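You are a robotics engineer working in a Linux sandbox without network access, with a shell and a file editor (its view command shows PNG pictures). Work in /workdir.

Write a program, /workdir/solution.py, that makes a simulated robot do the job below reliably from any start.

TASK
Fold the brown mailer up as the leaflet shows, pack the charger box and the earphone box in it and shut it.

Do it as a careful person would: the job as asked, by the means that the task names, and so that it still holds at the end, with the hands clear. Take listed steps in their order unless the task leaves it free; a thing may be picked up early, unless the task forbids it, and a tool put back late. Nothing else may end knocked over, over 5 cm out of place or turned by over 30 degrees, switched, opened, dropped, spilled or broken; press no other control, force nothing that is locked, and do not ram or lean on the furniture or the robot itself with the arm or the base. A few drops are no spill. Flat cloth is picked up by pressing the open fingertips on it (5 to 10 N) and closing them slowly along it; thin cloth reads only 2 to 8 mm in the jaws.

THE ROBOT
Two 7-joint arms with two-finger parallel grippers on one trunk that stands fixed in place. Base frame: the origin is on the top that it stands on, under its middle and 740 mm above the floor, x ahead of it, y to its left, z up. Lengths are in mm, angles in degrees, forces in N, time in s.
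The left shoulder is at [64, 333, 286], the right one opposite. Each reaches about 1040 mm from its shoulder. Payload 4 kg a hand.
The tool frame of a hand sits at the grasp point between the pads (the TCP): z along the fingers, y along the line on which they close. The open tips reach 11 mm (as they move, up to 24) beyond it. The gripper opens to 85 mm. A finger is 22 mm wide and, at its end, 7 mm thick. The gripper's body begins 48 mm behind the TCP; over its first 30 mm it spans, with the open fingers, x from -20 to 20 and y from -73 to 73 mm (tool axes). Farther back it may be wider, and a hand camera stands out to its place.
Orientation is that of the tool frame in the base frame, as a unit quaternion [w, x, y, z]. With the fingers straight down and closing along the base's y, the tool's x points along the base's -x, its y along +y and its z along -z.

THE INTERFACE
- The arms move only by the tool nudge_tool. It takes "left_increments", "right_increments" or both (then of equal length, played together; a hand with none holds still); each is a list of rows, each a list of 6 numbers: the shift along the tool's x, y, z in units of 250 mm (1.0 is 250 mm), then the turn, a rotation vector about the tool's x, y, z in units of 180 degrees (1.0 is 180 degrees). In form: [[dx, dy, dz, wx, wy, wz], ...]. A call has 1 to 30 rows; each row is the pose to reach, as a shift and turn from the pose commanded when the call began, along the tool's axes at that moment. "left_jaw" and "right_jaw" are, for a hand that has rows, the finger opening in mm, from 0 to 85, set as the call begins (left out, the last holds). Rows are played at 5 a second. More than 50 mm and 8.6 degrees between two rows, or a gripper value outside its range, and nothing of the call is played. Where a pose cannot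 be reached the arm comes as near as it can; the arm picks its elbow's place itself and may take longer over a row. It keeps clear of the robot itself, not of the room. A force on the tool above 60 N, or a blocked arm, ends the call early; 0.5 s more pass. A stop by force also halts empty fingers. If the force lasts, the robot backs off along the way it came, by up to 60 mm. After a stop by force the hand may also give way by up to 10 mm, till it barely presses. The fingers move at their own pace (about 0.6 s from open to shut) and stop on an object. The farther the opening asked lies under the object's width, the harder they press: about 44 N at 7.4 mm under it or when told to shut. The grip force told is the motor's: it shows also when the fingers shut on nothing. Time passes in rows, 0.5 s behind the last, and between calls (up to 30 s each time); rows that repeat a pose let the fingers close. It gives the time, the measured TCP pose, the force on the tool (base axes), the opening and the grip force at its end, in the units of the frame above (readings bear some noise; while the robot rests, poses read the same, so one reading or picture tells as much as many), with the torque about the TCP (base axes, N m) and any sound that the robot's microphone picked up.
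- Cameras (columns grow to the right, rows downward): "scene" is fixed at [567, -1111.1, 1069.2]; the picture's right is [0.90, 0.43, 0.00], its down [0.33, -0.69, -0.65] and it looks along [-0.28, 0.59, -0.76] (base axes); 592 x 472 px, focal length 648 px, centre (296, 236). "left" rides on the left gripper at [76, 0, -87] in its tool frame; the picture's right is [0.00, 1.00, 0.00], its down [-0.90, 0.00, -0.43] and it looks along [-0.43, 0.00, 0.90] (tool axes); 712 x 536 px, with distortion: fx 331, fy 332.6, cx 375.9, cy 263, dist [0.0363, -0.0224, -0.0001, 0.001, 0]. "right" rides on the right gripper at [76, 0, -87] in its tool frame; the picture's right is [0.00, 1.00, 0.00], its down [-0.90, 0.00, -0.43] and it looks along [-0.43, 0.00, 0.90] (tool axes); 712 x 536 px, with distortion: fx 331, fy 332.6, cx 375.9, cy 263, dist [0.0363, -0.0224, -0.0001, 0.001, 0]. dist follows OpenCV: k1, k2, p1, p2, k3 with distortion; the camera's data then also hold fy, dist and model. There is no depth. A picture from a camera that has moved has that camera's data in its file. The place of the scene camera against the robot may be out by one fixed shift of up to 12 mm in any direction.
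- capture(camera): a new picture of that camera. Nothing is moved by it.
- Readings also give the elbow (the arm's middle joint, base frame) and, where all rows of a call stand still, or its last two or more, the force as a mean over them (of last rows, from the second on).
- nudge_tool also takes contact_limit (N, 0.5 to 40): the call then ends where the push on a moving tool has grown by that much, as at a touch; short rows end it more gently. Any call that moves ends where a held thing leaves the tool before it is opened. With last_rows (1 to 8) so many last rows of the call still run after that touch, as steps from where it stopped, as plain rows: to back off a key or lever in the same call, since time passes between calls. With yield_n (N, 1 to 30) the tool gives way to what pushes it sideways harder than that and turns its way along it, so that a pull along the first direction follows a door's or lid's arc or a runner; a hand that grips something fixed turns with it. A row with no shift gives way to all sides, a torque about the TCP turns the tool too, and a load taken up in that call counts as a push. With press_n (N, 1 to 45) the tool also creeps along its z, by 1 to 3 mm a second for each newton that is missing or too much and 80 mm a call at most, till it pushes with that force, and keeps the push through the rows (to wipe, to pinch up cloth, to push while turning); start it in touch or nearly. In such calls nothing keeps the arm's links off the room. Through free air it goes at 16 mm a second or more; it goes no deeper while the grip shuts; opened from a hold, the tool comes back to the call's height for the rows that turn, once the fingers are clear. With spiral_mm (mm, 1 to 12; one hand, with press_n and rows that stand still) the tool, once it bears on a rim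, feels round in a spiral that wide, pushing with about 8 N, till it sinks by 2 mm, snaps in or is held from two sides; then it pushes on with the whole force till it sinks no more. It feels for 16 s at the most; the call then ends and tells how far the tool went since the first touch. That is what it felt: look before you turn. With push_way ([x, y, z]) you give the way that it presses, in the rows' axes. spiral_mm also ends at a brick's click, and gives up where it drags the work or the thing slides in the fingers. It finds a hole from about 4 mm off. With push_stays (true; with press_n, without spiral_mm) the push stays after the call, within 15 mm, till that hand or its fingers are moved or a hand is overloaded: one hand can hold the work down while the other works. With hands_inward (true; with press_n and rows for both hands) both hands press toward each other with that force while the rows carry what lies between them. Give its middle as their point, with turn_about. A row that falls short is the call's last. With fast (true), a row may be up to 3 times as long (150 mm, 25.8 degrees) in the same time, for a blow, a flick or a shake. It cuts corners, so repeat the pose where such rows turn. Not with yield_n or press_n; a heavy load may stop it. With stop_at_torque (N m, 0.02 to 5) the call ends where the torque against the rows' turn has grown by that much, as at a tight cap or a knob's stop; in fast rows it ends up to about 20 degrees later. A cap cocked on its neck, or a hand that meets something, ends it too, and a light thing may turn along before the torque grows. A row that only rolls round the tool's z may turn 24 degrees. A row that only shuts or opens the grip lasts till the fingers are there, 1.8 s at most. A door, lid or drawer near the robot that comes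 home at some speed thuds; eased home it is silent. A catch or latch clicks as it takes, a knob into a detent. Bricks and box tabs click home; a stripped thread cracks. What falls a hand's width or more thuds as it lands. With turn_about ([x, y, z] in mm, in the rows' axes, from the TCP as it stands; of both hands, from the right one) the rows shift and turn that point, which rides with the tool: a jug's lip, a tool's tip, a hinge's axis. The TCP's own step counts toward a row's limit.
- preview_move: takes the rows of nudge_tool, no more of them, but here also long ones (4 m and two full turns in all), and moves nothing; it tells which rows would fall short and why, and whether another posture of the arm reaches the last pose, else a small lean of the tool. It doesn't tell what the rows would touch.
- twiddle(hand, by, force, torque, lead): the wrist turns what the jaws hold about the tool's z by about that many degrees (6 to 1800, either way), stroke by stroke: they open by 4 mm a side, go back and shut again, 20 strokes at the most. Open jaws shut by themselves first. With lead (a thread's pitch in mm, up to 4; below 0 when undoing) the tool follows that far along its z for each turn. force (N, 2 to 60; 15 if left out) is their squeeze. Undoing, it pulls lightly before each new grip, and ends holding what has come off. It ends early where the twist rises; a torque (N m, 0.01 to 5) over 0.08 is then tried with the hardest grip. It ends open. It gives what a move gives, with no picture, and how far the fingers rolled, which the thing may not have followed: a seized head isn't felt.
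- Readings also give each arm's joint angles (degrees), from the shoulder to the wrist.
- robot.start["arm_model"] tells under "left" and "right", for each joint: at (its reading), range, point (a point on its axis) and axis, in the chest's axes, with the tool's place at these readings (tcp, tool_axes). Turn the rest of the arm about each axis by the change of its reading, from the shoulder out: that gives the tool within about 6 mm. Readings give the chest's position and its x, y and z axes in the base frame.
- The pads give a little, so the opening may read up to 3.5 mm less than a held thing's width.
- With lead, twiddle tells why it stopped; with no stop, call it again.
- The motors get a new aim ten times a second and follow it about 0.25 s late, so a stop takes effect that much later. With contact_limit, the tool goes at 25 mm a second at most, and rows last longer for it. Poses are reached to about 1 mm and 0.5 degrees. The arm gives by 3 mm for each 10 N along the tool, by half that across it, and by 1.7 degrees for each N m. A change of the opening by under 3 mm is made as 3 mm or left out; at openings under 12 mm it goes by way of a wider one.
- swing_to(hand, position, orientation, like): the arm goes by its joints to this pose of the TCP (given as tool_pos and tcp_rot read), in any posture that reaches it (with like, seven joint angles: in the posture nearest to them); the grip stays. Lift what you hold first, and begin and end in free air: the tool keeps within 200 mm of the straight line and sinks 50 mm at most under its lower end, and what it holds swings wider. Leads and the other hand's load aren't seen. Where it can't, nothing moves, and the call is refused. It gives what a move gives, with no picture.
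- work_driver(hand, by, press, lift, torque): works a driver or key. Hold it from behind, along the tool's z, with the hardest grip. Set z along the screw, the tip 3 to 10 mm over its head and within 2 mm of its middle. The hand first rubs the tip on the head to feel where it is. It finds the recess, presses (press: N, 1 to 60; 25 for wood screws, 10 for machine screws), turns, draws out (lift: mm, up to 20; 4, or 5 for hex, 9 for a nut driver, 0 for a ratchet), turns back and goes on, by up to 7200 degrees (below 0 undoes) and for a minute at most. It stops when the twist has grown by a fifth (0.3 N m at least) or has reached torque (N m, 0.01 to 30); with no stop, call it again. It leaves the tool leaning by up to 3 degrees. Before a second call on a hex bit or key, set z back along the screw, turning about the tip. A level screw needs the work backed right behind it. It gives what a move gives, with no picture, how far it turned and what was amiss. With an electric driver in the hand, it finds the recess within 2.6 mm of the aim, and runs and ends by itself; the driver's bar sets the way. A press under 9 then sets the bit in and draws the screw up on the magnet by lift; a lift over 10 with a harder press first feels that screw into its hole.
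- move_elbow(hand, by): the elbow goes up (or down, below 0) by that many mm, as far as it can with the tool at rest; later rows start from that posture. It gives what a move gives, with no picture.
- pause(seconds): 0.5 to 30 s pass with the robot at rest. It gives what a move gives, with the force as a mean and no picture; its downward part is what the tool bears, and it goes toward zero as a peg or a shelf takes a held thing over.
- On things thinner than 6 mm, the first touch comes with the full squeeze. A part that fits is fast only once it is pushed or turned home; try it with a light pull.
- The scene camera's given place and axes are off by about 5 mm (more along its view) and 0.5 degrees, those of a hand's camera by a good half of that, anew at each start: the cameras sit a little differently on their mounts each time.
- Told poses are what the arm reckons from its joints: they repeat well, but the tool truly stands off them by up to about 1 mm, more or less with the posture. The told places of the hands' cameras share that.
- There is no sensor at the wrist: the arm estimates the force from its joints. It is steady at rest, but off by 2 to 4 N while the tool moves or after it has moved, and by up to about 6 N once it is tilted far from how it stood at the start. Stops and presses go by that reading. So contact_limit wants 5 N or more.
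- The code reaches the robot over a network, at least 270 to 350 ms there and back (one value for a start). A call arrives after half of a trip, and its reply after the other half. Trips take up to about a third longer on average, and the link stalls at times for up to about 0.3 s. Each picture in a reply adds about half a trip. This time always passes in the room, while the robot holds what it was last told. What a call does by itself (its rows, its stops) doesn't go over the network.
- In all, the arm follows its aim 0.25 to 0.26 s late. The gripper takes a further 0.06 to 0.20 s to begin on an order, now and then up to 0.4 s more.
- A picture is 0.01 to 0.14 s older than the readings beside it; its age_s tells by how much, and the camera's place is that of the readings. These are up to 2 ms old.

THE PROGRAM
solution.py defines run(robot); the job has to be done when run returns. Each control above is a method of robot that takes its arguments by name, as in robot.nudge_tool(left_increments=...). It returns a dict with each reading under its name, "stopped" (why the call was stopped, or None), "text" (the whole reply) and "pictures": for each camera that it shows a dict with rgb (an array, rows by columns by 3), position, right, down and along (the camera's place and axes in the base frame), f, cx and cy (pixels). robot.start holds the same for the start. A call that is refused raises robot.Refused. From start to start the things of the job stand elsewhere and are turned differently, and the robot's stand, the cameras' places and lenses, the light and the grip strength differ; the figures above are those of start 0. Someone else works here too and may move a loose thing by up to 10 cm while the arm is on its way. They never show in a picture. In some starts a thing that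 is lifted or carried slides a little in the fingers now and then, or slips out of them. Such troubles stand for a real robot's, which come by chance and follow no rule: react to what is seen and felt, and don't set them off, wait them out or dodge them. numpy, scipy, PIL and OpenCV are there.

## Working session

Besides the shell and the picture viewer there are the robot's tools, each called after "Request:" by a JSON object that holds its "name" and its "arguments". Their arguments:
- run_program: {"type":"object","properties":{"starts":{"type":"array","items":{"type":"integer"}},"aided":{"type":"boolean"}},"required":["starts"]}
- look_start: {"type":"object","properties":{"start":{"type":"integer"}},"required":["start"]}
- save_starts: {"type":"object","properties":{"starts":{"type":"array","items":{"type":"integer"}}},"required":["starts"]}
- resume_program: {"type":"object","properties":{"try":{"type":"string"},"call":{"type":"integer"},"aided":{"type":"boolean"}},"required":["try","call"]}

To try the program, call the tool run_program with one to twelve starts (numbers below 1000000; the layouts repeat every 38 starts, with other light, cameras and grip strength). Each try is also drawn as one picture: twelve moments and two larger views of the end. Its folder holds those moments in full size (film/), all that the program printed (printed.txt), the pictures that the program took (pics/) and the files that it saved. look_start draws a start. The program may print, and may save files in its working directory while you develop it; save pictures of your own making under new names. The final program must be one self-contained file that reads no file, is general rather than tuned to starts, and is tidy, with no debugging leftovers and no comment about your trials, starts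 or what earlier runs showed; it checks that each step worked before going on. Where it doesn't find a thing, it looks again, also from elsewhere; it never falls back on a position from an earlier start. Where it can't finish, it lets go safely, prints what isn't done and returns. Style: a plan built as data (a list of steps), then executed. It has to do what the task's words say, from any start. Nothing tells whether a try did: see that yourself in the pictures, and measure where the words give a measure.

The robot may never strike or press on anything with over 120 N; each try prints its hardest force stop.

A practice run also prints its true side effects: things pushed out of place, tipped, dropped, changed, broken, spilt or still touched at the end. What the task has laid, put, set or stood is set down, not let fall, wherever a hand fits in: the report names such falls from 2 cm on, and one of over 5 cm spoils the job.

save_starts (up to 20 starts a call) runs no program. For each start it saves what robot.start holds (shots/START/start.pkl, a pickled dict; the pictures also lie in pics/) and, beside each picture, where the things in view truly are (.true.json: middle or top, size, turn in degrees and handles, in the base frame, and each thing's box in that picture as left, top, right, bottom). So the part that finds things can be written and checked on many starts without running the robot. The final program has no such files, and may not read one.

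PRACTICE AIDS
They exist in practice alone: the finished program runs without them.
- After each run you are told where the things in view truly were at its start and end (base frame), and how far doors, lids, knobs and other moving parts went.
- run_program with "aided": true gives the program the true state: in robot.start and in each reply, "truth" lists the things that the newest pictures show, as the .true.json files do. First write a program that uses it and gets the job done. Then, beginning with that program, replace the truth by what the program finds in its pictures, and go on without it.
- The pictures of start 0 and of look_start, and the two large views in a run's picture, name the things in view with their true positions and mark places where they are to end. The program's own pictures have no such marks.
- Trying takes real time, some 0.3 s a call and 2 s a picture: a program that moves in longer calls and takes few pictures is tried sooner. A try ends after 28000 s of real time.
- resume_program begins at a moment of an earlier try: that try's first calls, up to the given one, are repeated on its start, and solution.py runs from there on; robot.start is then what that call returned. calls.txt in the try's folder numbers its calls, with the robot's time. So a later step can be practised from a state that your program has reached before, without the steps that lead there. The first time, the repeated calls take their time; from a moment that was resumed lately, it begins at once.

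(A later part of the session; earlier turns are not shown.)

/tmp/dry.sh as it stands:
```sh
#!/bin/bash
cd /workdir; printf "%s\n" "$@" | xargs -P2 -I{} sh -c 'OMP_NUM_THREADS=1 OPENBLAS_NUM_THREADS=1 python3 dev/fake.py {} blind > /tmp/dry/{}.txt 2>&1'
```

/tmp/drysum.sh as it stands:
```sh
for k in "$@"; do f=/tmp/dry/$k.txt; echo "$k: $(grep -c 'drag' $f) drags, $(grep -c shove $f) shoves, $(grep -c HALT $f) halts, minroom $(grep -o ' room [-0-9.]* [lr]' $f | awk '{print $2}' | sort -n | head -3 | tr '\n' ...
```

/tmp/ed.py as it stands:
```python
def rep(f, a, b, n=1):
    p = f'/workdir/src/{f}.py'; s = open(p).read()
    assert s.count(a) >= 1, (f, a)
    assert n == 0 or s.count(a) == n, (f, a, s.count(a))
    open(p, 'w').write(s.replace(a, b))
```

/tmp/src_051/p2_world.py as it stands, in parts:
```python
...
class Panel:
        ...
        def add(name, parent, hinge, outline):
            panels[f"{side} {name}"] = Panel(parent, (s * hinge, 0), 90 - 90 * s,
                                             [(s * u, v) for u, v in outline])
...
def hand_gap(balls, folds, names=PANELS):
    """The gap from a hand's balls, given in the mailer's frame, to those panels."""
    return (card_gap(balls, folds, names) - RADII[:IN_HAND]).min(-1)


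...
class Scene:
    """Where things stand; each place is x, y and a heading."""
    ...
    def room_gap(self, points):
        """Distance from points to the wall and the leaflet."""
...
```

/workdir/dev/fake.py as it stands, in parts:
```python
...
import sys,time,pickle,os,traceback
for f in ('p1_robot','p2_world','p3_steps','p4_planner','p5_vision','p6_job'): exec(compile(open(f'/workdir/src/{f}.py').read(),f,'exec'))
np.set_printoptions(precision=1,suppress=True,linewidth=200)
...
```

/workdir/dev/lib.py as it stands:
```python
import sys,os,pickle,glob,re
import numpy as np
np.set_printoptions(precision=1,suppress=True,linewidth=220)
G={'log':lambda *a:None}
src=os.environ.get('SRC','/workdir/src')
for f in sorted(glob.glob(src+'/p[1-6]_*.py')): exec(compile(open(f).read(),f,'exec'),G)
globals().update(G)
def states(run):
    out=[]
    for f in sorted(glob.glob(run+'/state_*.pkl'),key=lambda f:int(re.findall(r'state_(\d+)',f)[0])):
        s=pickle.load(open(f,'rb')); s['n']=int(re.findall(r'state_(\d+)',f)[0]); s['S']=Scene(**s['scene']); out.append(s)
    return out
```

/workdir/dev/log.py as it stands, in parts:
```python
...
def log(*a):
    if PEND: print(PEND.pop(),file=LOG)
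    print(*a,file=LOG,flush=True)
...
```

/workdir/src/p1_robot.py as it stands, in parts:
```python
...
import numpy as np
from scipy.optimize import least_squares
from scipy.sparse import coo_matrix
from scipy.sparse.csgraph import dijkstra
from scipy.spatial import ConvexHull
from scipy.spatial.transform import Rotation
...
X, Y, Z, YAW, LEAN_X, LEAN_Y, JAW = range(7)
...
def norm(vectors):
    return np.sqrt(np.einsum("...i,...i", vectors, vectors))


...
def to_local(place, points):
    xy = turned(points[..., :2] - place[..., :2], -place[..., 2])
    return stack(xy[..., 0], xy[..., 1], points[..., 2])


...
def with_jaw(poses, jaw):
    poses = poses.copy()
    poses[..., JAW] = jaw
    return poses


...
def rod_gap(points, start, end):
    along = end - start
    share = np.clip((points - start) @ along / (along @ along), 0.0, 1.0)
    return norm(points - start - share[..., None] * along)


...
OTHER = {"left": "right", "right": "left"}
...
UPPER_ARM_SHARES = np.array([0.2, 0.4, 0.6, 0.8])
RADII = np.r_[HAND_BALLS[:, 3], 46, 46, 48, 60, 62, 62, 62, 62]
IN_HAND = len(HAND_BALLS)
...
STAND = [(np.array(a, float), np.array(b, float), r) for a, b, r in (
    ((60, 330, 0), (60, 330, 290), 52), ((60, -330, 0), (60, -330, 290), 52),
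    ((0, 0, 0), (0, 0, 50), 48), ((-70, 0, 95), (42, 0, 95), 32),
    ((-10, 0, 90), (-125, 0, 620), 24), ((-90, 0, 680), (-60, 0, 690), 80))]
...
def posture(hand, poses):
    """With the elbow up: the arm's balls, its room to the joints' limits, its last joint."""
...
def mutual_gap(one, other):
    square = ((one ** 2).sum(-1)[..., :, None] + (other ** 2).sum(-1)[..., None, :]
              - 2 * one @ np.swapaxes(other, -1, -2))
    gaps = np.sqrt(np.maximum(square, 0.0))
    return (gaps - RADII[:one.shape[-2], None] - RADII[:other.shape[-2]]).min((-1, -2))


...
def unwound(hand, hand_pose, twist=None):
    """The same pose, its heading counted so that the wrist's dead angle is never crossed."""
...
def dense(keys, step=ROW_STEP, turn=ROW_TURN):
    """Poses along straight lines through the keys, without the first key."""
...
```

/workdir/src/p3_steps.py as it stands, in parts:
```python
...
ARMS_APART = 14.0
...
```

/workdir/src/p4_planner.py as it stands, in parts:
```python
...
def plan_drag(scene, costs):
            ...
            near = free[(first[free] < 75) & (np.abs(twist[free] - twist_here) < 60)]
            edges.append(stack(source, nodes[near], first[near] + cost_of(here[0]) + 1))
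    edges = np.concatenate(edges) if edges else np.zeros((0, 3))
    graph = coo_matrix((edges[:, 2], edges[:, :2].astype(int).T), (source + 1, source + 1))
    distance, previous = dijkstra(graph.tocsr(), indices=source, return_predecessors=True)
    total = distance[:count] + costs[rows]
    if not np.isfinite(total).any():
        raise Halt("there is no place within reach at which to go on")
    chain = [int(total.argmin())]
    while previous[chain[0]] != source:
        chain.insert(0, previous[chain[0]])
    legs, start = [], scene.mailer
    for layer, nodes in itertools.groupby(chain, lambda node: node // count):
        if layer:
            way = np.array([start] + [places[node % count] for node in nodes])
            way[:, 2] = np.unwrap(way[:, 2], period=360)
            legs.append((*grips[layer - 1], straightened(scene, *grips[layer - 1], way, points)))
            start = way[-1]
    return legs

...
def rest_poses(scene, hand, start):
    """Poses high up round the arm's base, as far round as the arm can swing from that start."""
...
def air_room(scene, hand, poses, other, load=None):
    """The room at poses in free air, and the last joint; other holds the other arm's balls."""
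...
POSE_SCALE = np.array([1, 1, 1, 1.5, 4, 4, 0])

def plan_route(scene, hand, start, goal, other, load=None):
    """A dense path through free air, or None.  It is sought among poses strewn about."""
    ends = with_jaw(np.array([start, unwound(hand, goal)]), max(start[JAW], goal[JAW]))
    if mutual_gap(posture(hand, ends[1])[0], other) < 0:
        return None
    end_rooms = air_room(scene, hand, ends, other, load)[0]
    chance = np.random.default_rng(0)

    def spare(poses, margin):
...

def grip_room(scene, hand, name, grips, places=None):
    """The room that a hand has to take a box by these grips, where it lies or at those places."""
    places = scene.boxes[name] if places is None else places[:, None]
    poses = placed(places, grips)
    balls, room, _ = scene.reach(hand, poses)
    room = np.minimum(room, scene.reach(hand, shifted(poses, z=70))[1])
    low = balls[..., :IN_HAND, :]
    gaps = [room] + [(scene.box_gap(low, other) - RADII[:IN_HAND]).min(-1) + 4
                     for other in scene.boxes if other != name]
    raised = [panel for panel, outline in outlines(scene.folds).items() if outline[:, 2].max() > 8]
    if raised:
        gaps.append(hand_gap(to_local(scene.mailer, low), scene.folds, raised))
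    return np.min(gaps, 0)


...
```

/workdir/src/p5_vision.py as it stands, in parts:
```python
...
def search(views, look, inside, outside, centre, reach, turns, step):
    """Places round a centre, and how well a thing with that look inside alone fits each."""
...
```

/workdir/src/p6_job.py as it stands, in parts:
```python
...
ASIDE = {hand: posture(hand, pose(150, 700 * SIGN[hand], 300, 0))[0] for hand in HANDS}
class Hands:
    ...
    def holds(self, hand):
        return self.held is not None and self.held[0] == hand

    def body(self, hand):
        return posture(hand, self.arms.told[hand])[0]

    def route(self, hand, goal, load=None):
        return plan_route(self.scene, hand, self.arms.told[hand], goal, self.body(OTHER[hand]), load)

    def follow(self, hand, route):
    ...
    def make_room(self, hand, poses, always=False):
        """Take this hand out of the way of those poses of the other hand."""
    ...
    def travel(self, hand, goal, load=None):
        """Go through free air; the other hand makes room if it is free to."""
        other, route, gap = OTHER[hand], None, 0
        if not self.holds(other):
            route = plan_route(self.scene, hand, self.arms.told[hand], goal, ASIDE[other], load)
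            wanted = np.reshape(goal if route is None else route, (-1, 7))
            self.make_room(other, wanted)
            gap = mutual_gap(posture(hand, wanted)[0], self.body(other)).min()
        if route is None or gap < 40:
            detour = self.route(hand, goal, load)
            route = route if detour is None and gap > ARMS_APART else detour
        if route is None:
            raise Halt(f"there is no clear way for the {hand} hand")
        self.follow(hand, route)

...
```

```bash
cd /workdir; cat > /tmp/nr.py <<'EOF'
exec(open('/workdir/dev/lib.py').read())
import time
sc,hand,told,goal,load=pickle.load(open(f'/tmp/noroute_{sys.argv[1]}.pkl','rb')); S=Scene(**sc); o=OTHER[hand]
print(hand,told,goal)
def parts(p,other):
    b,room,tw=posture(hand,p[None]); G=norm(b[0][:,None]-other)-RADII[:,None]-RADII
    sg=[(round((rod_gap(b[0,:24],a,c)-RADII[:24]-r).min()),int((rod_gap(b[0,:24],a,c)-RADII[:24]-r).argmin())) for a,c,r in STAND]
    return 'joint %.0f'%room[0],'stand',sg,'mutual %.0f'%G.min(),tuple(int(x) for x in np.unravel_index(G.argmin(),G.shape)),'card %.0f'%hand_gap(to_local(S.mailer,b[0,:IN_HAND]),S.folds),'room %.0f'%(S.room_gap(b[0])-RADII).min(), b[0,[19,23]]
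for nm,other in (('aside',ASIDE[o]),('now',posture(o,told[o])[0])):
    print(nm,*parts(told[hand],other)); t=time.time()
    r=plan_route(S,hand,told[hand],goal,other,load); print(None if r is None else len(r),time.time()-t)
    if r is not None:
        for p in r[::2]: print('   ',p,*parts(p,other)[:-1])
EOF
python3 /tmp/nr.py 3; SRC=/tmp/src_051 python3 /tmp/nr.py 3; grep -h "room.*hold \[-188.*135" runs/0[45]*/log.txt | head
```

```text
right {'left': array([348.4, 140.1, 308.6, -90. ,  15. ,  -0. ,   0. ]), 'right': array([ 65.4, 146.6,  73.4, 135. , -19.8,  19.8,  62. ])} [214.  62.  92.  -0. -12.   0.  34.]
aside joint 67 stand [(27, 13), (307, 23), (76, 0), (82, 0), (22, 23), (21, 23)] mutual 27 (19, 27) card 43 room 125 [[-45.8 257.8 369.2]
 [  0.7  -0.6 541.4]]
None 5.572453737258911
now joint 67 stand [(27, 13), (307, 23), (76, 0), (82, 0), (22, 23), (21, 23)] mutual 28 (19, 27) card 43 room 125 [[-45.8 257.8 369.2]
 [  0.7  -0.6 541.4]]
None 5.045184373855591
right {'left': array([348.4, 140.1, 308.6, -90. ,  15. ,  -0. ,   0. ]), 'right': array([ 65.4, 146.6,  73.4, 135. , -19.8,  19.8,  62. ])} [214.  62.  92.  -0. -12.   0.  34.]
aside joint 67 stand [(27, 13), (309, 23), (76, 0), (82, 0), (24, 23), (23, 23)] mutual 39 (19, 27) card 43 room 125 [[-45.8 257.8 369.2]
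 [  0.7  -0.6 541.4]]
22 2.1604533195495605
    [ 74.6 132.8  84.4 132.1 -20.9  22.9  34. ] joint 59 stand [(24, 13), (309, 23), (83, 0), (81, 0), (26, 23), (24, 23)] mutual 35 (19, 27) card 40 room 137
    [ 87.8 114.7 100.1 123.  -19.8  25.3  34. ] joint 56 stand [(19, 13), (308, 23), (81, 0), (69, 0), (40, 23), (18, 23)] mutual 25 (19, 27) card 19 room 166
    [ 96.1 105.7 109.4 110.8 -15.3  23.7  34. ] joint 62 stand [(21, 13), (308, 23), (85, 0), (67, 0), (65, 22), (13, 23)] mutual 23 (19, 27) card 24 room 200
    [104.4  96.8 118.6  98.6 -10.8  22.2  34. ] joint 68 stand [(37, 13), (308, 23), (90, 0), (67, 0), (85, 22), (16, 23)] mutual 35 (19, 27) card 41 room 216
    [113.3  89.4 122.8  85.6  -9.   19.3  34. ] joint 76 stand [(51, 12), (308, 23), (94, 0), (68, 0), (98, 22), (19, 23)] mutual 59 (19, 27) card 41 room 227
    [122.8  83.5 121.8  71.7 -10.   15.1  34. ] joint 90 stand [(68, 12), (308, 23), (98, 0), (71, 0), (102, 21), (23, 23)] mutual 88 (19, 27) card 42 room 235
    [132.3  77.6 120.8  57.8 -11.   10.8  34. ] joint 102 stand [(91, 12), (308, 23), (104, 0), (75, 0), (96, 14), (31, 23)] mutual 117 (19, 27) card 33 room 246
    [141.8  71.7 119.9  43.9 -12.    6.6  34. ] joint 100 stand [(119, 12), (308, 23), (111, 0), (80, 0), (91, 14), (41, 22)] mutual 147 (19, 27) card 18 room 259
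    [157.8  67.7 114.9  30.8 -12.4   3.7  34. ] joint 98 stand [(148, 12), (303, 22), (123, 0), (92, 0), (97, 14), (51, 22)] mutual 166 (19, 27) card 16 room 277
    [180.3  65.4 105.7  18.5 -12.2   2.2  34. ] joint 98 stand [(164, 3), (299, 21), (141, 5), (101, 14), (114, 14), (63, 23)] mutual 177 (19, 27) card 24 room 289
    [202.7  63.1  96.6   6.2 -12.1   0.7  34. ] joint 97 stand [(180, 3), (293, 21), (148, 14), (106, 14), (132, 14), (72, 23)] mutual 191 (19, 27) card 27 room 298
now joint 67 stand [(27, 13), (309, 23), (76, 0), (82, 0), (24, 23), (23, 23)] mutual 40 (19, 27) card 43 room 125 [[-45.8 257.8 369.2]
 [  0.7  -0.6 541.4]]
None 4.976181983947754
 room 28.6 right hold [-188.     0.     0.9  135.    -9.9    9.9   62. ] way [-72.   81.5  48.6   0.   12.   34.    0. ]
 room 12.2 left hold [-188.     0.     0.9  135.    -9.9    9.9   62. ] way [-72.   81.5  48.6   0.   24.   34.    0. ]
 room 11.4 left hold [-188.     0.     0.9  135.    -9.9    9.9   62. ] way [-72.   81.5  48.6   0.   24.   34.    0. ]
 room 13.2 left hold [-188.     0.     2.8  135.   -19.8   19.8   62. ] way [-72.   81.5  48.6   0.   24.   34.    0. ]
 room 29.1 right hold [-188.     0.     0.9  135.    -9.9    9.9   62. ] way [-72.   81.5  48.6   0.   12.   34.    0. ]
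 room 12.4 left hold [-188.     0.     0.9  135.    -9.9    9.9   62. ] way [-72.   81.5  48.6   0.   24.   34.    0. ]
 room 12.1 left hold [-188.     0.     2.8  135.   -19.8   19.8   62. ] way [-72.   81.5  48.6   0.   24.   34.    0. ]
 room 11.0 left hold [-188.     0.     2.8  135.   -19.8   19.8   62. ] way [-72.   81.5  48.6   0.   24.   34.    0. ]
 room 10.7 left hold [-188.     0.     2.8  135.   -19.8   19.8   62. ] way [-72.   81.5  48.6   0.   24.   34.    0. ]
 room 13.5 left hold [-188.     0.     2.8  135.   -19.8   19.8   62. ] way [-72.   81.5  48.6   0.   24.   34.    0. ]
```

```bash
cd /workdir; grep -h -c "meet the other" runs/05*/log.txt | tr '\n' ' '; for r in 153 160 166 169; do echo $r; grep -B7 -A3 "meet the other" runs/051_start$r/log.txt | cut -c1-75,130-330 | head -24; done; grep -l "meet the other" runs/04*/log.txt
```

```text
0 1 45 1 1 3 0 0 1 0 0 153
   view left [414.8  78.6 138.6 -89.9  21.2 -20.9   0. ]
   see [190, 191] 0.7s 0.68 n317 lead17 err [0.8 1.7 0.3] 
== right outer wall
   at call 191
  #192 473s nudge R1 g34.0 l[2 -1 -2] r[-2 0 0] M280,117,2 y-2 t0 B=83 F=87
  #193 475s nudge R6 g34.0 l[2 -1 -2] r[0 -1 0] M280,117,2 y-2 t0 B=83 F=87
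   drag right [  0.  -56.5  26.    0.   24.    0.   34. ] [ 280. -320.   90
  #194 478s nudge L8 g0.0 l[2 -1 -1] r[0 -1 0] M280,117,2 y-2 t0 B=83 F=87 approached as far as the arm can: row 7 (row 7: the arm would meet the other arm; short by 25.0 mm and 6.0 degrees)
HALT the left hand didn't get through: the left hand couldn't reach that fa
  #195 480s nudge L6 g0.0 l[0 -2 -1] r[0 -1 0] M280,117,2 y-2 t0 B=83 F=87 
   view left [350.5 145.  309.7 -90.   15.   -0.    0. ]
160
   view left [412.8  79.1 135.6 -90.   21.2 -21.2   0. ]
   see [192, 193] 0.7s 0.72 n373 lead15 err [-1.1 -1.1 -0.1] Rfe 82/88
== right outer wall
   at call 193
   drag right [  0.  -56.5  26.    0.   24.    0.   34. ] [ 280. -320.   90
  #194 481s nudge R1 g33.9 l[1 0 0] r[0 0 0] M280,117,2 y-1 t0 B=81 F=89 Lb
  #195 484s nudge R6 g33.9 l[1 0 0] r[0 0 0] M280,117,2 y-1 t0 B=81 F=89 Lb
  #196 486s nudge L8 g0.0 l[0 0 0] r[0 0 0] M280,117,2 y-1 t0 B=81 F=89 Lbech, approached as far as the arm can: row 7 (row 7: the arm would meet the other arm; short by 24.0 mm and 6.0 degrees)
HALT the left hand didn't get through: the left hand couldn't reach that fa
  #197 488s nudge L6 g0.0 l[0 0 -1] r[0 0 0] M280,117,2 y-1 t0 B=81 F=89 Lb
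   view left [347.4 142.7 308.2 -89.8  15.1   0.2   0. ]
166
   view left [347.8 -81.8 142.8 -30.1  29.9  -0.3   0. ]
   see [91, 92] 0.4s 0.74 n340 lead62 err [0.3 1.6 0.1] 
== flap
   at call 92
   drag right [  0.  -56.5  26.    0.   24.    0.   34. ] [280. 120.   0.]
  #93 263s nudge R6 g44.3 l[1 0 -2] r[0 2 -1] M269,-86,2 y72 t0 F=90 Lfe=-2g left the tool; the commanded pose is now the measured one 
  #94 264s nudge R3 g44.3 l[1 0 -2] r[0 2 -1] M269,-86,2 y72 t0 F=90 Lfe=-2
  #95 266s nudge L7 g0.0 l[2 -2 -1] r[1 3 -1] M269,-86,2 y72 t0 F=90 Rfe=-2rm can: row 5 (row 5: the arm would meet the other arm; short by 10.0 mm and 1.0 degrees)
  #96 267s nudge L3 g0.0 l[1 -2 0] r[1 3 -2] M269,-86,2 y72 t0 F=90 Rfe=-26m can: row 1 (row 1: the arm would meet the other arm; short by 26.0 mm and 4.0 degrees)
HALT the left hand didn't get through: the left hand couldn't reach that fa
  #97 273s nudge R15 g44.3 l[1 1 0] r[-1 1 0] M269,-86,2 y72 t0 F=90 Lfe=-2
  #98 278s nudge R17 g44.3 l[1 1 0] r[0 4 0] M269,-86,2 y72 t0 F=90 Lfe=-26
--
   view left [412.8  83.3 135.6 -90.2  21.2 -21.1   0. ]
   see [206, 207] 0.7s 0.72 n373 lead8 err [-1.1  0.9 -0.2] 
== right outer wall
   at call 207
   drag right [  0.  -56.5  26.    0.   24.    0.   34. ] [ 280. -320.   90
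  #208 545s nudge R1 g34.0 l[0 0 -2] r[0 1 0] M279,118,2 y0 t0 B=82 F=89 Lb
  #209 547s nudge R6 g34.0 l[0 0 -2] r[0 2 0] M279,118,2 y0 t0 F=89 Lbe=-25
  #210 550s nudge L8 g0.0 l[3 0 -1] r[0 2 0] M279,118,2 y0 t0 B=82 F=89 Lberoached as far as the arm can: row 7 (row 7: the arm would meet the other arm; short by 24.0 mm and 6.0 degrees)
HALT the left hand didn't get through: the left hand couldn't reach that fa
  #211 552s nudge L6 g0.0 l[0 0 -1] r[0 2 0] M279,118,2 y0 t0 B=82 F=89 Lbe
   view left [346.9 145.4 308.9 -90.3  14.9   0.2   0. ]
169
   view left [412.3  77.5 137.  -89.8  21.3 -21.2   0. ]
   see [199, 200] 0.8s 0.73 n437 lead16 err [-2.1 -0.6 -0.3] Rfe 82/88
== right outer wall
   at call 200
   drag right [  0.  -56.5  26.    0.   24.    0.   34. ] [ 280. -320.   90
  #201 516s nudge R1 g33.9 l[0 0 1] r[-1 0 -1] M280,114,2 y-1 t0 B=84 F=90 
  #202 518s nudge R6 g33.9 l[0 0 1] r[-1 0 0] M280,114,2 y-1 t0 B=84 F=90 L
  #203 520s nudge L9 g0.0 l[0 -1 1] r[-1 0 0] M280,114,2 y-1 t0 B=84 F=90 Lpproached as far as the arm can: row 8 (row 8: the arm would meet the other arm; short by 29.0 mm and 7.0 degrees)
HALT the left hand didn't get through: the left hand couldn't reach that fa
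  #204 523s nudge L6 g0.0 l[-2 0 0] r[-1 0 -1] M280,114,2 y-1 t0 B=84 F=90 
   view left [347.1 140.3 308.9 -89.8  15.4   0.3   0. ]
```

```bash
cd /workdir; cat > /tmp/e6.py <<'EOF'
exec(open('/tmp/ed.py').read())
rep('p1_robot', "46, 46, 48, 60, 62, 62, 62, 62]", "46, 46, 48, 58, 60, 60, 60, 54]")
rep('p1_robot', "from scipy.optimize import least_squares\n", "")
rep('p1_robot', "import ConvexHull", "import ConvexHull, KDTree")
s=open('/workdir/src/p4_planner.py').read()
a=s.index('def plan_route('); b=s.index('def grip_room(')
new='''class Passage:
    """The free air between two poses of a hand."""

    def __init__(self, scene, hand, ends, other, load):
        self.room = lambda poses: air_room(scene, hand, poses, other, load)
        self.ends, self.end_rooms = ends, self.room(ends)[0]
        self.rests = rest_poses(scene, hand, ends[0])
        self.chance = np.random.default_rng(0)

    def spare(self, poses, margin):
        """The room beyond the margin, of which less is asked near a cramped end; the last joint."""
        room, twist = self.room(poses)
        slopes = margin / 200 + np.maximum(-self.end_rooms, 0) / 150
        near = norm((poses[:, None] - self.ends) * POSE_SCALE) * slopes + self.end_rooms - 3
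        return room - np.minimum(near.min(-1), margin), twist

    def passes(self, a, b, margin):
        room, twist = self.spare(np.r_[[a], dense([a, b], 18, 8)], margin)
        return room.min() >= 0 and np.abs(np.diff(twist)).max() < 90

    def strewn(self, count):
        """Poses about the straight way, and those in which the arm may rest."""
        share = np.clip(self.chance.uniform(-0.6, 1.6, (count, 1)), 0, 1)
        sizes = self.chance.choice([0.25, 0.5, 1, 2], (count, 3))[:, [0, 0, 0, 1, 2, 2, 2]]
        scatter = sizes * [80, 80, 60, 30, 10, 10, 0]
        poses = self.ends[0] + share * (self.ends[1] - self.ends[0]) + scatter * (
            self.chance.normal(size=(count, 7)) + np.eye(7)[Z])
        return np.r_[poses[norm(poses[:, LEAN_X:JAW]) < 45], self.rests]

    def shortest(self, margin, count):
        """The keys of the shortest way by strewn poses, or None."""
        if self.passes(*self.ends, margin):
            return self.ends
        nodes = self.strewn(count)
        nodes = np.r_[self.ends, nodes[self.spare(nodes, margin)[0] > 2]]
        costs = norm((nodes[:, None] - nodes) * POSE_SCALE) ** 1.6
        tried = {}
        for _ in range(500):
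            chain = chain_from(0, dijkstra(costs, indices=1, return_predecessors=True)[1])
            if chain[-1] != 1:
                break
            for edge in zip(chain, chain[1:]):
                if edge not in tried:
                    tried[edge] = self.passes(*nodes[list(edge)], margin)
                    costs[edge[::-1]] *= tried[edge]
            if all(tried[edge] for edge in zip(chain, chain[1:])):
                return nodes[chain]
        return None

    def groped(self, margin, count):
        """The keys of a way through a narrow pass, or None: trees grow from both ends."""
        trees, parents = list(self.ends[:, None]), [np.array([-1]), np.array([-1])]
        for _ in range(count):
            for k in (0, 1):
                aims = self.strewn(200)
                near = KDTree(trees[k] * POSE_SCALE).query(aims * POSE_SCALE)[1]
                steps = aims - trees[k][near]
                new = trees[k][near] + steps * 24 / norm(steps * POSE_SCALE).clip(24)[:, None]
                good = self.spare(new, margin)[0] > 0
                trees[k], parents[k] = np.r_[trees[k], new[good]], np.r_[parents[k], near[good]]
            gaps, near = KDTree(trees[1] * POSE_SCALE).query(trees[0][-300:] * POSE_SCALE)
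            for k in np.argsort(gaps)[:60:20]:
                a, b = k - len(gaps), near[k]
                if self.passes(trees[0][a], trees[1][b], margin):
                    return np.r_[trees[0][chain_from(a, parents[0])[::-1]],
                                 trees[1][chain_from(b, parents[1])]]
        return None

    def tautened(self, keys, margin):
        kept = [0]
        while kept[-1] < len(keys) - 1:
            kept.append(next(k for k in range(len(keys) - 1, 0, -1) if k == kept[-1] + 1
                             or self.passes(keys[kept[-1]], keys[k], margin)))
        return keys[kept]


def chain_from(node, previous):
    chain = [node]
    while previous[chain[-1]] >= 0:
        chain.append(previous[chain[-1]])
    return chain


def plan_route(scene, hand, start, goal, other, load=None):
    """A dense path through free air with as wide a margin as can be had, or None."""
    ends = with_jaw(np.array([start, unwound(hand, goal)]), max(start[JAW], goal[JAW]))
    if mutual_gap(posture(hand, ends[1])[0], other) < 0:
        return None
    air = Passage(scene, hand, ends, other, load)
    for seek, margin, count in ((air.shortest, 30, 250), (air.shortest, 14, 500), (air.groped, 10, 30),
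                                (air.shortest, 4, 1200), (air.groped, 3, 60)):
        keys = seek(margin, count)
        if keys is not None:
            if margin < 14: log('   route', seek.__name__, margin, len(keys))
            return with_jaw(dense(air.tautened(keys, margin)), goal[JAW])
    return None


'''
open('/workdir/src/p4_planner.py','w').write(s[:a]+new+s[b:])
rep('p4_planner','''    chain = [int(total.argmin())]
    while previous[chain[0]] != source:
        chain.insert(0, previous[chain[0]])
''','''    chain = chain_from(int(total.argmin()), previous)[-2::-1]
''')
EOF
python3 /tmp/e6.py; sed -i "s/^exec(open('\/workdir\/dev\/lib.py').read())/&\nG['log']=print/" /tmp/nr.py; python3 /tmp/nr.py 3;  python3 /tmp/nr.py 1 | grep -v "^    "
```

```text
right {'left': array([348.4, 140.1, 308.6, -90. ,  15. ,  -0. ,   0. ]), 'right': array([ 65.4, 146.6,  73.4, 135. , -19.8,  19.8,  62. ])} [214.  62.  92.  -0. -12.   0.  34.]
aside joint 67 stand [(27, 13), (309, 23), (76, 0), (82, 0), (24, 23), (23, 23)] mutual 35 (19, 27) card 43 room 125 [[-45.8 257.8 369.2]
 [  0.7  -0.6 541.4]]
   route groped 10 18
24 3.115084409713745
    [ 67.2 139.3  62.3 128.5 -17.8  19.3  34. ] joint 74 stand [(22, 13), (309, 23), (81, 0), (89, 0), (32, 23), (21, 23)] mutual 32 (19, 27) card 42 room 132
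    [ 70.8 124.8  40.  115.4 -13.9  18.4  34. ] joint 88 stand [(21, 13), (308, 23), (70, 0), (79, 2), (46, 23), (21, 23)] mutual 33 (19, 27) card 26 room 146
    [ 78.1 115.7  30.8 102.3 -12.   17.2  34. ] joint 98 stand [(27, 13), (308, 23), (67, 0), (76, 2), (58, 23), (21, 23)] mutual 39 (19, 27) card 21 room 148
    [ 96.7 103.5  41.8  93.3  -8.5  16.4  34. ] joint 102 stand [(42, 10), (308, 23), (69, 0), (69, 2), (83, 22), (23, 23)] mutual 44 (19, 27) card 25 room 174
    [107.7 104.3 103.4  93.5  -4.9  13.2  34. ] joint 95 stand [(50, 10), (308, 23), (91, 0), (72, 0), (104, 3), (27, 23)] mutual 70 (19, 26) card 35 room 221
    [122.7  94.8 108.8  80.6  -7.6  11.   34. ] joint 103 stand [(68, 12), (308, 23), (98, 0), (74, 0), (108, 3), (29, 23)] mutual 91 (19, 26) card 38 room 233
    [137.8  85.2 114.1  67.7 -10.3   8.8  34. ] joint 103 stand [(87, 12), (308, 23), (107, 0), (79, 0), (107, 14), (35, 23)] mutual 113 (19, 26) card 28 room 246
    [152.8  75.7 119.5  54.8 -13.    6.6  34. ] joint 99 stand [(111, 12), (308, 23), (118, 0), (87, 0), (104, 14), (43, 23)] mutual 135 (19, 26) card 20 room 262
    [164.2  67.7 125.9  43.7 -12.7   4.6  34. ] joint 99 stand [(137, 12), (305, 22), (129, 0), (95, 0), (109, 14), (51, 22)] mutual 155 (19, 26) card 19 room 281
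    [176.2  62.2 127.5  30.9 -12.2   3.3  34. ] joint 99 stand [(163, 12), (302, 22), (141, 0), (106, 0), (115, 14), (61, 22)] mutual 170 (19, 26) card 28 room 292
    [191.3  62.1 113.3  18.5 -12.1   2.   34. ] joint 98 stand [(172, 3), (298, 21), (152, 0), (111, 14), (125, 14), (70, 22)] mutual 180 (19, 26) card 32 room 293
    [206.4  62.   99.1   6.2 -12.    0.7  34. ] joint 97 stand [(183, 3), (293, 21), (152, 14), (109, 14), (136, 14), (74, 23)] mutual 190 (19, 27) card 25 room 294
now joint 67 stand [(27, 13), (309, 23), (76, 0), (82, 0), (24, 23), (23, 23)] mutual 36 (19, 27) card 43 room 125 [[-45.8 257.8 369.2]
 [  0.7  -0.6 541.4]]
   route groped 3 14
23 7.237188100814819
    [ 66.9 142.5  73.5 128.1 -20.1  19.7  34. ] joint 68 stand [(23, 13), (309, 23), (86, 0), (90, 0), (25, 23), (20, 23)] mutual 39 (19, 27) card 46 room 132
    [ 69.8 134.4  73.7 114.4 -20.7  19.4  34. ] joint 71 stand [(18, 13), (308, 23), (82, 0), (86, 0), (26, 23), (14, 23)] mutual 44 (19, 27) card 37 room 147
    [ 78.5 127.4  75.6 102.6 -19.8  19.8  34. ] joint 73 stand [(14, 13), (308, 23), (81, 0), (83, 0), (35, 23), (12, 23)] mutual 35 (19, 27) card 25 room 158
    [ 92.9 122.7  77.8  92.6 -17.7  19.3  34. ] joint 77 stand [(17, 13), (308, 23), (87, 0), (84, 0), (52, 22), (12, 23)] mutual 20 (19, 27) card 13 room 173
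    [108.3 117.9  79.5  82.9 -16.3  17.3  34. ] joint 85 stand [(27, 12), (308, 23), (94, 0), (86, 0), (65, 22), (11, 23)] mutual 19 (19, 27) card 24 room 189
    [121.5 111.7  85.7  73.2 -15.5  15.   34. ] joint 93 stand [(38, 12), (308, 23), (101, 0), (88, 0), (77, 22), (10, 23)] mutual 31 (19, 26) card 35 room 206
    [131.  105.5  95.4  61.2 -15.1  12.   34. ] joint 99 stand [(56, 12), (308, 23), (109, 0), (91, 0), (86, 21), (13, 23)] mutual 41 (19, 26) card 35 room 224
    [139.7  99.4 104.7  47.2 -14.8   8.4  34. ] joint 98 stand [(82, 12), (308, 23), (118, 0), (96, 0), (90, 21), (21, 23)] mutual 60 (19, 26) card 26 room 243
    [148.5  93.4 114.1  33.2 -14.6   4.7  34. ] joint 97 stand [(113, 12), (308, 23), (128, 0), (97, 5), (97, 21), (34, 23)] mutual 83 (19, 26) card 14 room 264
    [161.6  83.4 110.9  23.5 -14.    2.6  34. ] joint 96 stand [(140, 3), (304, 22), (133, 5), (99, 5), (102, 14), (47, 23)] mutual 103 (19, 26) card 12 room 273
    [187.8  72.7 101.5  11.8 -13.    1.3  34. ] joint 96 stand [(162, 3), (299, 21), (143, 14), (102, 14), (121, 14), (61, 23)] mutual 114 (10, 5) card 26 room 290
    [214.  62.  92.   0. -12.   0.  34.] joint 96 stand [(190, 3), (291, 21), (152, 14), (110, 14), (142, 14), (76, 23)] mutual 99 (12, 5) card 27 room 295
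right {'left': array([348.4, 140.1, 308.6, -90. ,  15. ,  -0. ,   0. ]), 'right': array([ 65.4, 146.6,  73.4, 135. , -19.8,  19.8,  62. ])} [214.  62.  92.   0. -12.  -0.  34.]
aside joint 67 stand [(27, 13), (309, 23), (76, 0), (82, 0), (24, 23), (23, 23)] mutual 35 (19, 27) card 43 room 244 [[-45.8 257.8 369.2]
 [  0.7  -0.6 541.4]]
   route groped 10 18
24 2.918025493621826
now joint 67 stand [(27, 13), (309, 23), (76, 0), (82, 0), (24, 23), (23, 23)] mutual 36 (19, 27) card 43 room 244 [[-45.8 257.8 369.2]
 [  0.7  -0.6 541.4]]
   route groped 3 14
23 6.360696792602539
```

```bash
cd /workdir; cat > /tmp/e7.py <<'EOF'
exec(open('/tmp/ed.py').read())
rep('p4_planner','''    def passes(self, a, b, margin):
        room, twist = self.spare(np.r_[[a], dense([a, b], 18, 8)], margin)
''','''    def passes(self, keys, margin):
        room, twist = self.spare(np.r_[keys[:1], dense(keys, 18, 8)], margin)
''')
rep('p4_planner','self.passes(*self.ends, margin)','self.passes(self.ends, margin)')
rep('p4_planner','self.passes(*nodes[list(edge)], margin)','self.passes(nodes[list(edge)], margin)')
rep('p4_planner','self.passes(trees[0][a], trees[1][b], margin)','self.passes([trees[0][a], trees[1][b]], margin)')
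rep('p4_planner','self.passes(keys[kept[-1]], keys[k], margin)','self.passes(keys[[kept[-1], k]], margin)')
rep('p4_planner','''def plan_route(scene, hand, start, goal, other, load=None):
    """A dense path through free air with as wide a margin as can be had, or None."""
''','''def plan_route(scene, hand, start, goal, other, load=None, wanted=None):
    """A dense path through free air, or None.  The wanted one is kept if none has more margin."""
''')
rep('p4_planner','''        keys = seek(margin, count)
''','''        if wanted is not None and air.passes(with_jaw(np.r_[[start], wanted], ends[0, JAW]), margin - 1):
            return wanted
        keys = seek(margin, count)
''')
rep('p6_job','''    def route(self, hand, goal, load=None):
        return plan_route(self.scene, hand, self.arms.told[hand], goal, self.body(OTHER[hand]), load)
''','''    def route(self, hand, goal, load=None, wanted=None):
        return plan_route(self.scene, hand, self.arms.told[hand], goal, self.body(OTHER[hand]),
                          load, wanted)
''')
rep('p6_job','''        other, route, gap = OTHER[hand], None, 0
        if not self.holds(other):
            route = plan_route(self.scene, hand, self.arms.told[hand], goal, ASIDE[other], load)
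            wanted = np.reshape(goal if route is None else route, (-1, 7))
            self.make_room(other, wanted)
            gap = mutual_gap(posture(hand, wanted)[0], self.body(other)).min()
        if route is None or gap < 40:
            detour = self.route(hand, goal, load)
            route = route if detour is None and gap > ARMS_APART else detour
''','''        other, wanted = OTHER[hand], None
        if not self.holds(other):
            wanted = plan_route(self.scene, hand, self.arms.told[hand], goal, ASIDE[other], load)
            self.make_room(other, goal if wanted is None else wanted)
        route = self.route(hand, goal, load, wanted)
''')
EOF
python3 /tmp/e7.py; rm -f /tmp/outlook_*.pkl; (/tmp/dry.sh 3 9 19 14 2 23 12 17 20 21 22 24 25 26 27 28 30 31 33 34 35 37 1 4 11 &) ; sleep 560; /tmp/drysum.sh 3 9 19 14 2 23 12 17; grep -h "route" /tmp/dry/{3,9,19,14}.txt | cut -c1-200
```

```text
3: 3 drags, 1 shoves, 0 halts, minroom 12.9 13.0 16.5  | The mailer is folded, packed and shut.  877  226 END calls 287 pics 97
9: 3 drags, 0 shoves, 0 halts, minroom 9.1 11.1 13.6  | The mailer is folded, packed and shut.  849  140 END calls 268 pics 93
19: 5 drags, 0 shoves, 0 halts, minroom 8.8 14.2 26.8  | The mailer is folded, packed and shut.  918  128 END calls 295 pics 99
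14: 3 drags, 0 shoves, 0 halts, minroom 12.9 13.0 16.5  | The mailer is folded, packed and shut.  871  211 END calls 282 pics 95
2: 4 drags, 1 shoves, 0 halts, minroom 14.7 17.3 24.6  | The mailer is folded, packed and shut.  868  124 END calls 278 pics 95
23: 0 drags, 0 shoves, 0 halts, minroom  |  
12: 0 drags, 0 shoves, 0 halts, minroom  |  
17: 0 drags, 1 shoves, 0 halts, minroom 12.8  |   147  132 == flap
 231  154    route groped 10 11
 284  162    route groped 10 24
 710  181    route groped 10 37
 724  189    route groped 10 34
 759  207    route groped 10 29
 774  216    route groped 10 29
 774  225    route groped 10 29
 218  168    route groped 10 11
 271  176    route groped 10 24
 755  203    route groped 10 32
```

```bash
cd /workdir; cat > dev/final.py <<'EOF'
import re,glob,ast,sys
text=''.join(open(f).read() for f in sorted(glob.glob('/workdir/src/p[1-6]_*.py')))
lines=[l for l in text.split('\n') if not re.match(r'\s*(if [^:]*: )?log\(',l)]
text='\n'.join(lines); assert not re.search(r'(?<![.\w])log\(',text)
tree=ast.parse(text)
for i,l in enumerate(lines,1):
    if len(l)>100: print('long',i,len(l),l.strip()[:110])
names=set()
for n in ast.walk(tree):
    if isinstance(n,(ast.FunctionDef,ast.ClassDef)): names.add(n.name)
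    if isinstance(n,ast.Name) and isinstance(n.ctx,ast.Store): names.add(n.id)
    if isinstance(n,ast.alias): names.add(n.asname or n.name)
    if isinstance(n,ast.arg): names.add(n.arg)
print('once:',[n for n in sorted(names) if len(re.findall(r'\b'+re.escape(n)+r'\b',text))<2])
open(sys.argv[1] if len(sys.argv)>1 else '/tmp/final.py','w').write(text); print(len(lines),'lines')
EOF
python3 dev/final.py
```

```text
long 316 105 missed = max(norm((self.told[hand] - path[row - 1])[:3]) for hand, path in paths.items())
long 686 103 return key * np.ones(tip.shape[:-1] + (1,)) + np.pad(tip, [(0, 0)] * (tip.ndim - 1) + [(0, 4)])
long 769 102 return Fold("lid", ways, holds_on_sides(), {"back wall": 48, "flap": 45}, {"back wall": (30, 36)},
long 875 102 (69, 92, 6), (54, 72, 0), (50, 54, 0), (49, 31, 0), (54, 19, 0)), 12, 3),
long 943 102 keys = stack(u, middle[:, 0], middle[:, 1] + 11 * abs(sin(along)), yaw, along, -lean, opening)
long 1350 103 for seek, margin, count in ((air.shortest, 30, 250), (air.shortest, 14, 500), (air.groped, 10, 30),
long 1352 105 if wanted is not None and air.passes(with_jaw(np.r_[[start], wanted], ends[0, JAW]), margin - 1):
long 1400 105 if handles(scene.folds) and step.rooms(replace(scene, boxes={}), scene.mailer[None])[0] < ENOUGH:
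long 1436 103 return [choice[1:] for choice in sorted(found, key=lambda choice: -choice[0]) if choice[0] > -5000]
long 1535 106 rows = np.flatnonzero((distance > 1.25 * balls[:, 3]) & (offsets @ self.axes[2] > 0.3 * distance))
long 1627 101 return np.array([(x * half[0], y * half[1], z) for x, y in ((1, 1), (-1, 1), (-1, -1), (1, -1))])
long 1715 103 seen = np.where(self.crease, faces & (self.face * state[3:][self.crease] < -25), faces != cuts)
long 1841 101 paper = np.r_[board((-0.95, -0.32, 0.32, 0.95), np.r_[rows, 84, 160]), board(columns, (84, 160))]
long 1857 102 flat = stack(*np.meshgrid(np.arange(-230, 231, spacing), np.arange(-119, 286, spacing)), CARD / 2)
long 1910 101 places, scores = search(views, "not brown", top, top[:0], mailer, 90, np.arange(0, 180, 10.0), 4)
long 1950 106 return [View(camera, picture, balls, self.flaws) for camera, picture in reply["pictures"].items()]
long 1964 101 hide(views, to_base(scene.leaflet, board(np.linspace(-1, 1, 22), range(0, 266, 17))), 16)
long 2025 112 merit = (3 * np.minimum(room, 30) + 6 * np.minimum(apart, 35) + np.minimum(apart, 200 if always else 90)
long 2122 101 rooms = np.array([np.minimum(self.scene.reach(hand, paths)[1].min(0), 70) for hand in HANDS])
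long 2155 101 if short < 0.7 or self.arms.move(hand, shifted(self.arms.told[hand], *(short * way)), 8):
long 2180 102 self.arms.move(hand, drawn_back(here, max(strokes[-1].keys[-1, Z] - here[Z], 60)), 15)
long 2205 106 return min(HANDS, key=lambda hand: 9999 * self.holds(hand) + norm(SHOULDER[hand][:2] - point[:2]))
long 2210 106 for goal in plan_views(self.scene, hand, told[hand], self.body(OTHER[hand]), targets, unlike)[:5]:
long 2273 106 fit = max(fit, *(read_card(views, scene.mailer, {**scene.folds, name: scene.folds[name] + by},
long 2312 104 + [scene.box_gap(spots, other) - 15 for other in scene.boxes if other != name]
long 2383 101 return self.arms.told[hand][JAW] == 0 and abs(self.arms.gap(hand) - BOXES[name][1] + 1) < 4.5
long 2392 108 fit = max((align(views, shape, grip + [along, 0, 0, 0, lean, 0, 0], np.array([5, 1, 4, 1, 8, 1, 0]),
long 2421 102 """Move a box by the first of these choices that has a clear way.  Returns whether any has."""
long 2483 104 scene.mailer = scene.mailer + np.r_[turned(np.array([0, -step.slides / 2]), scene.mailer[2]), 0]
long 2500 103 hand, grip, taken = HANDS[index], step.grips[choice], scene.boxes[name] + [0, 0, 180 * end]
long 2522 103 self.view_from(hand, [to_base(scene.mailer, lattice((70, 40), (8, 5), 24)), self.card_marks()])
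long 2580 111 for action in (self.let_go, lambda: self.carried and self.has_box() and self.set_down(self.carried[3]),
once: ['run']
2606 lines
```

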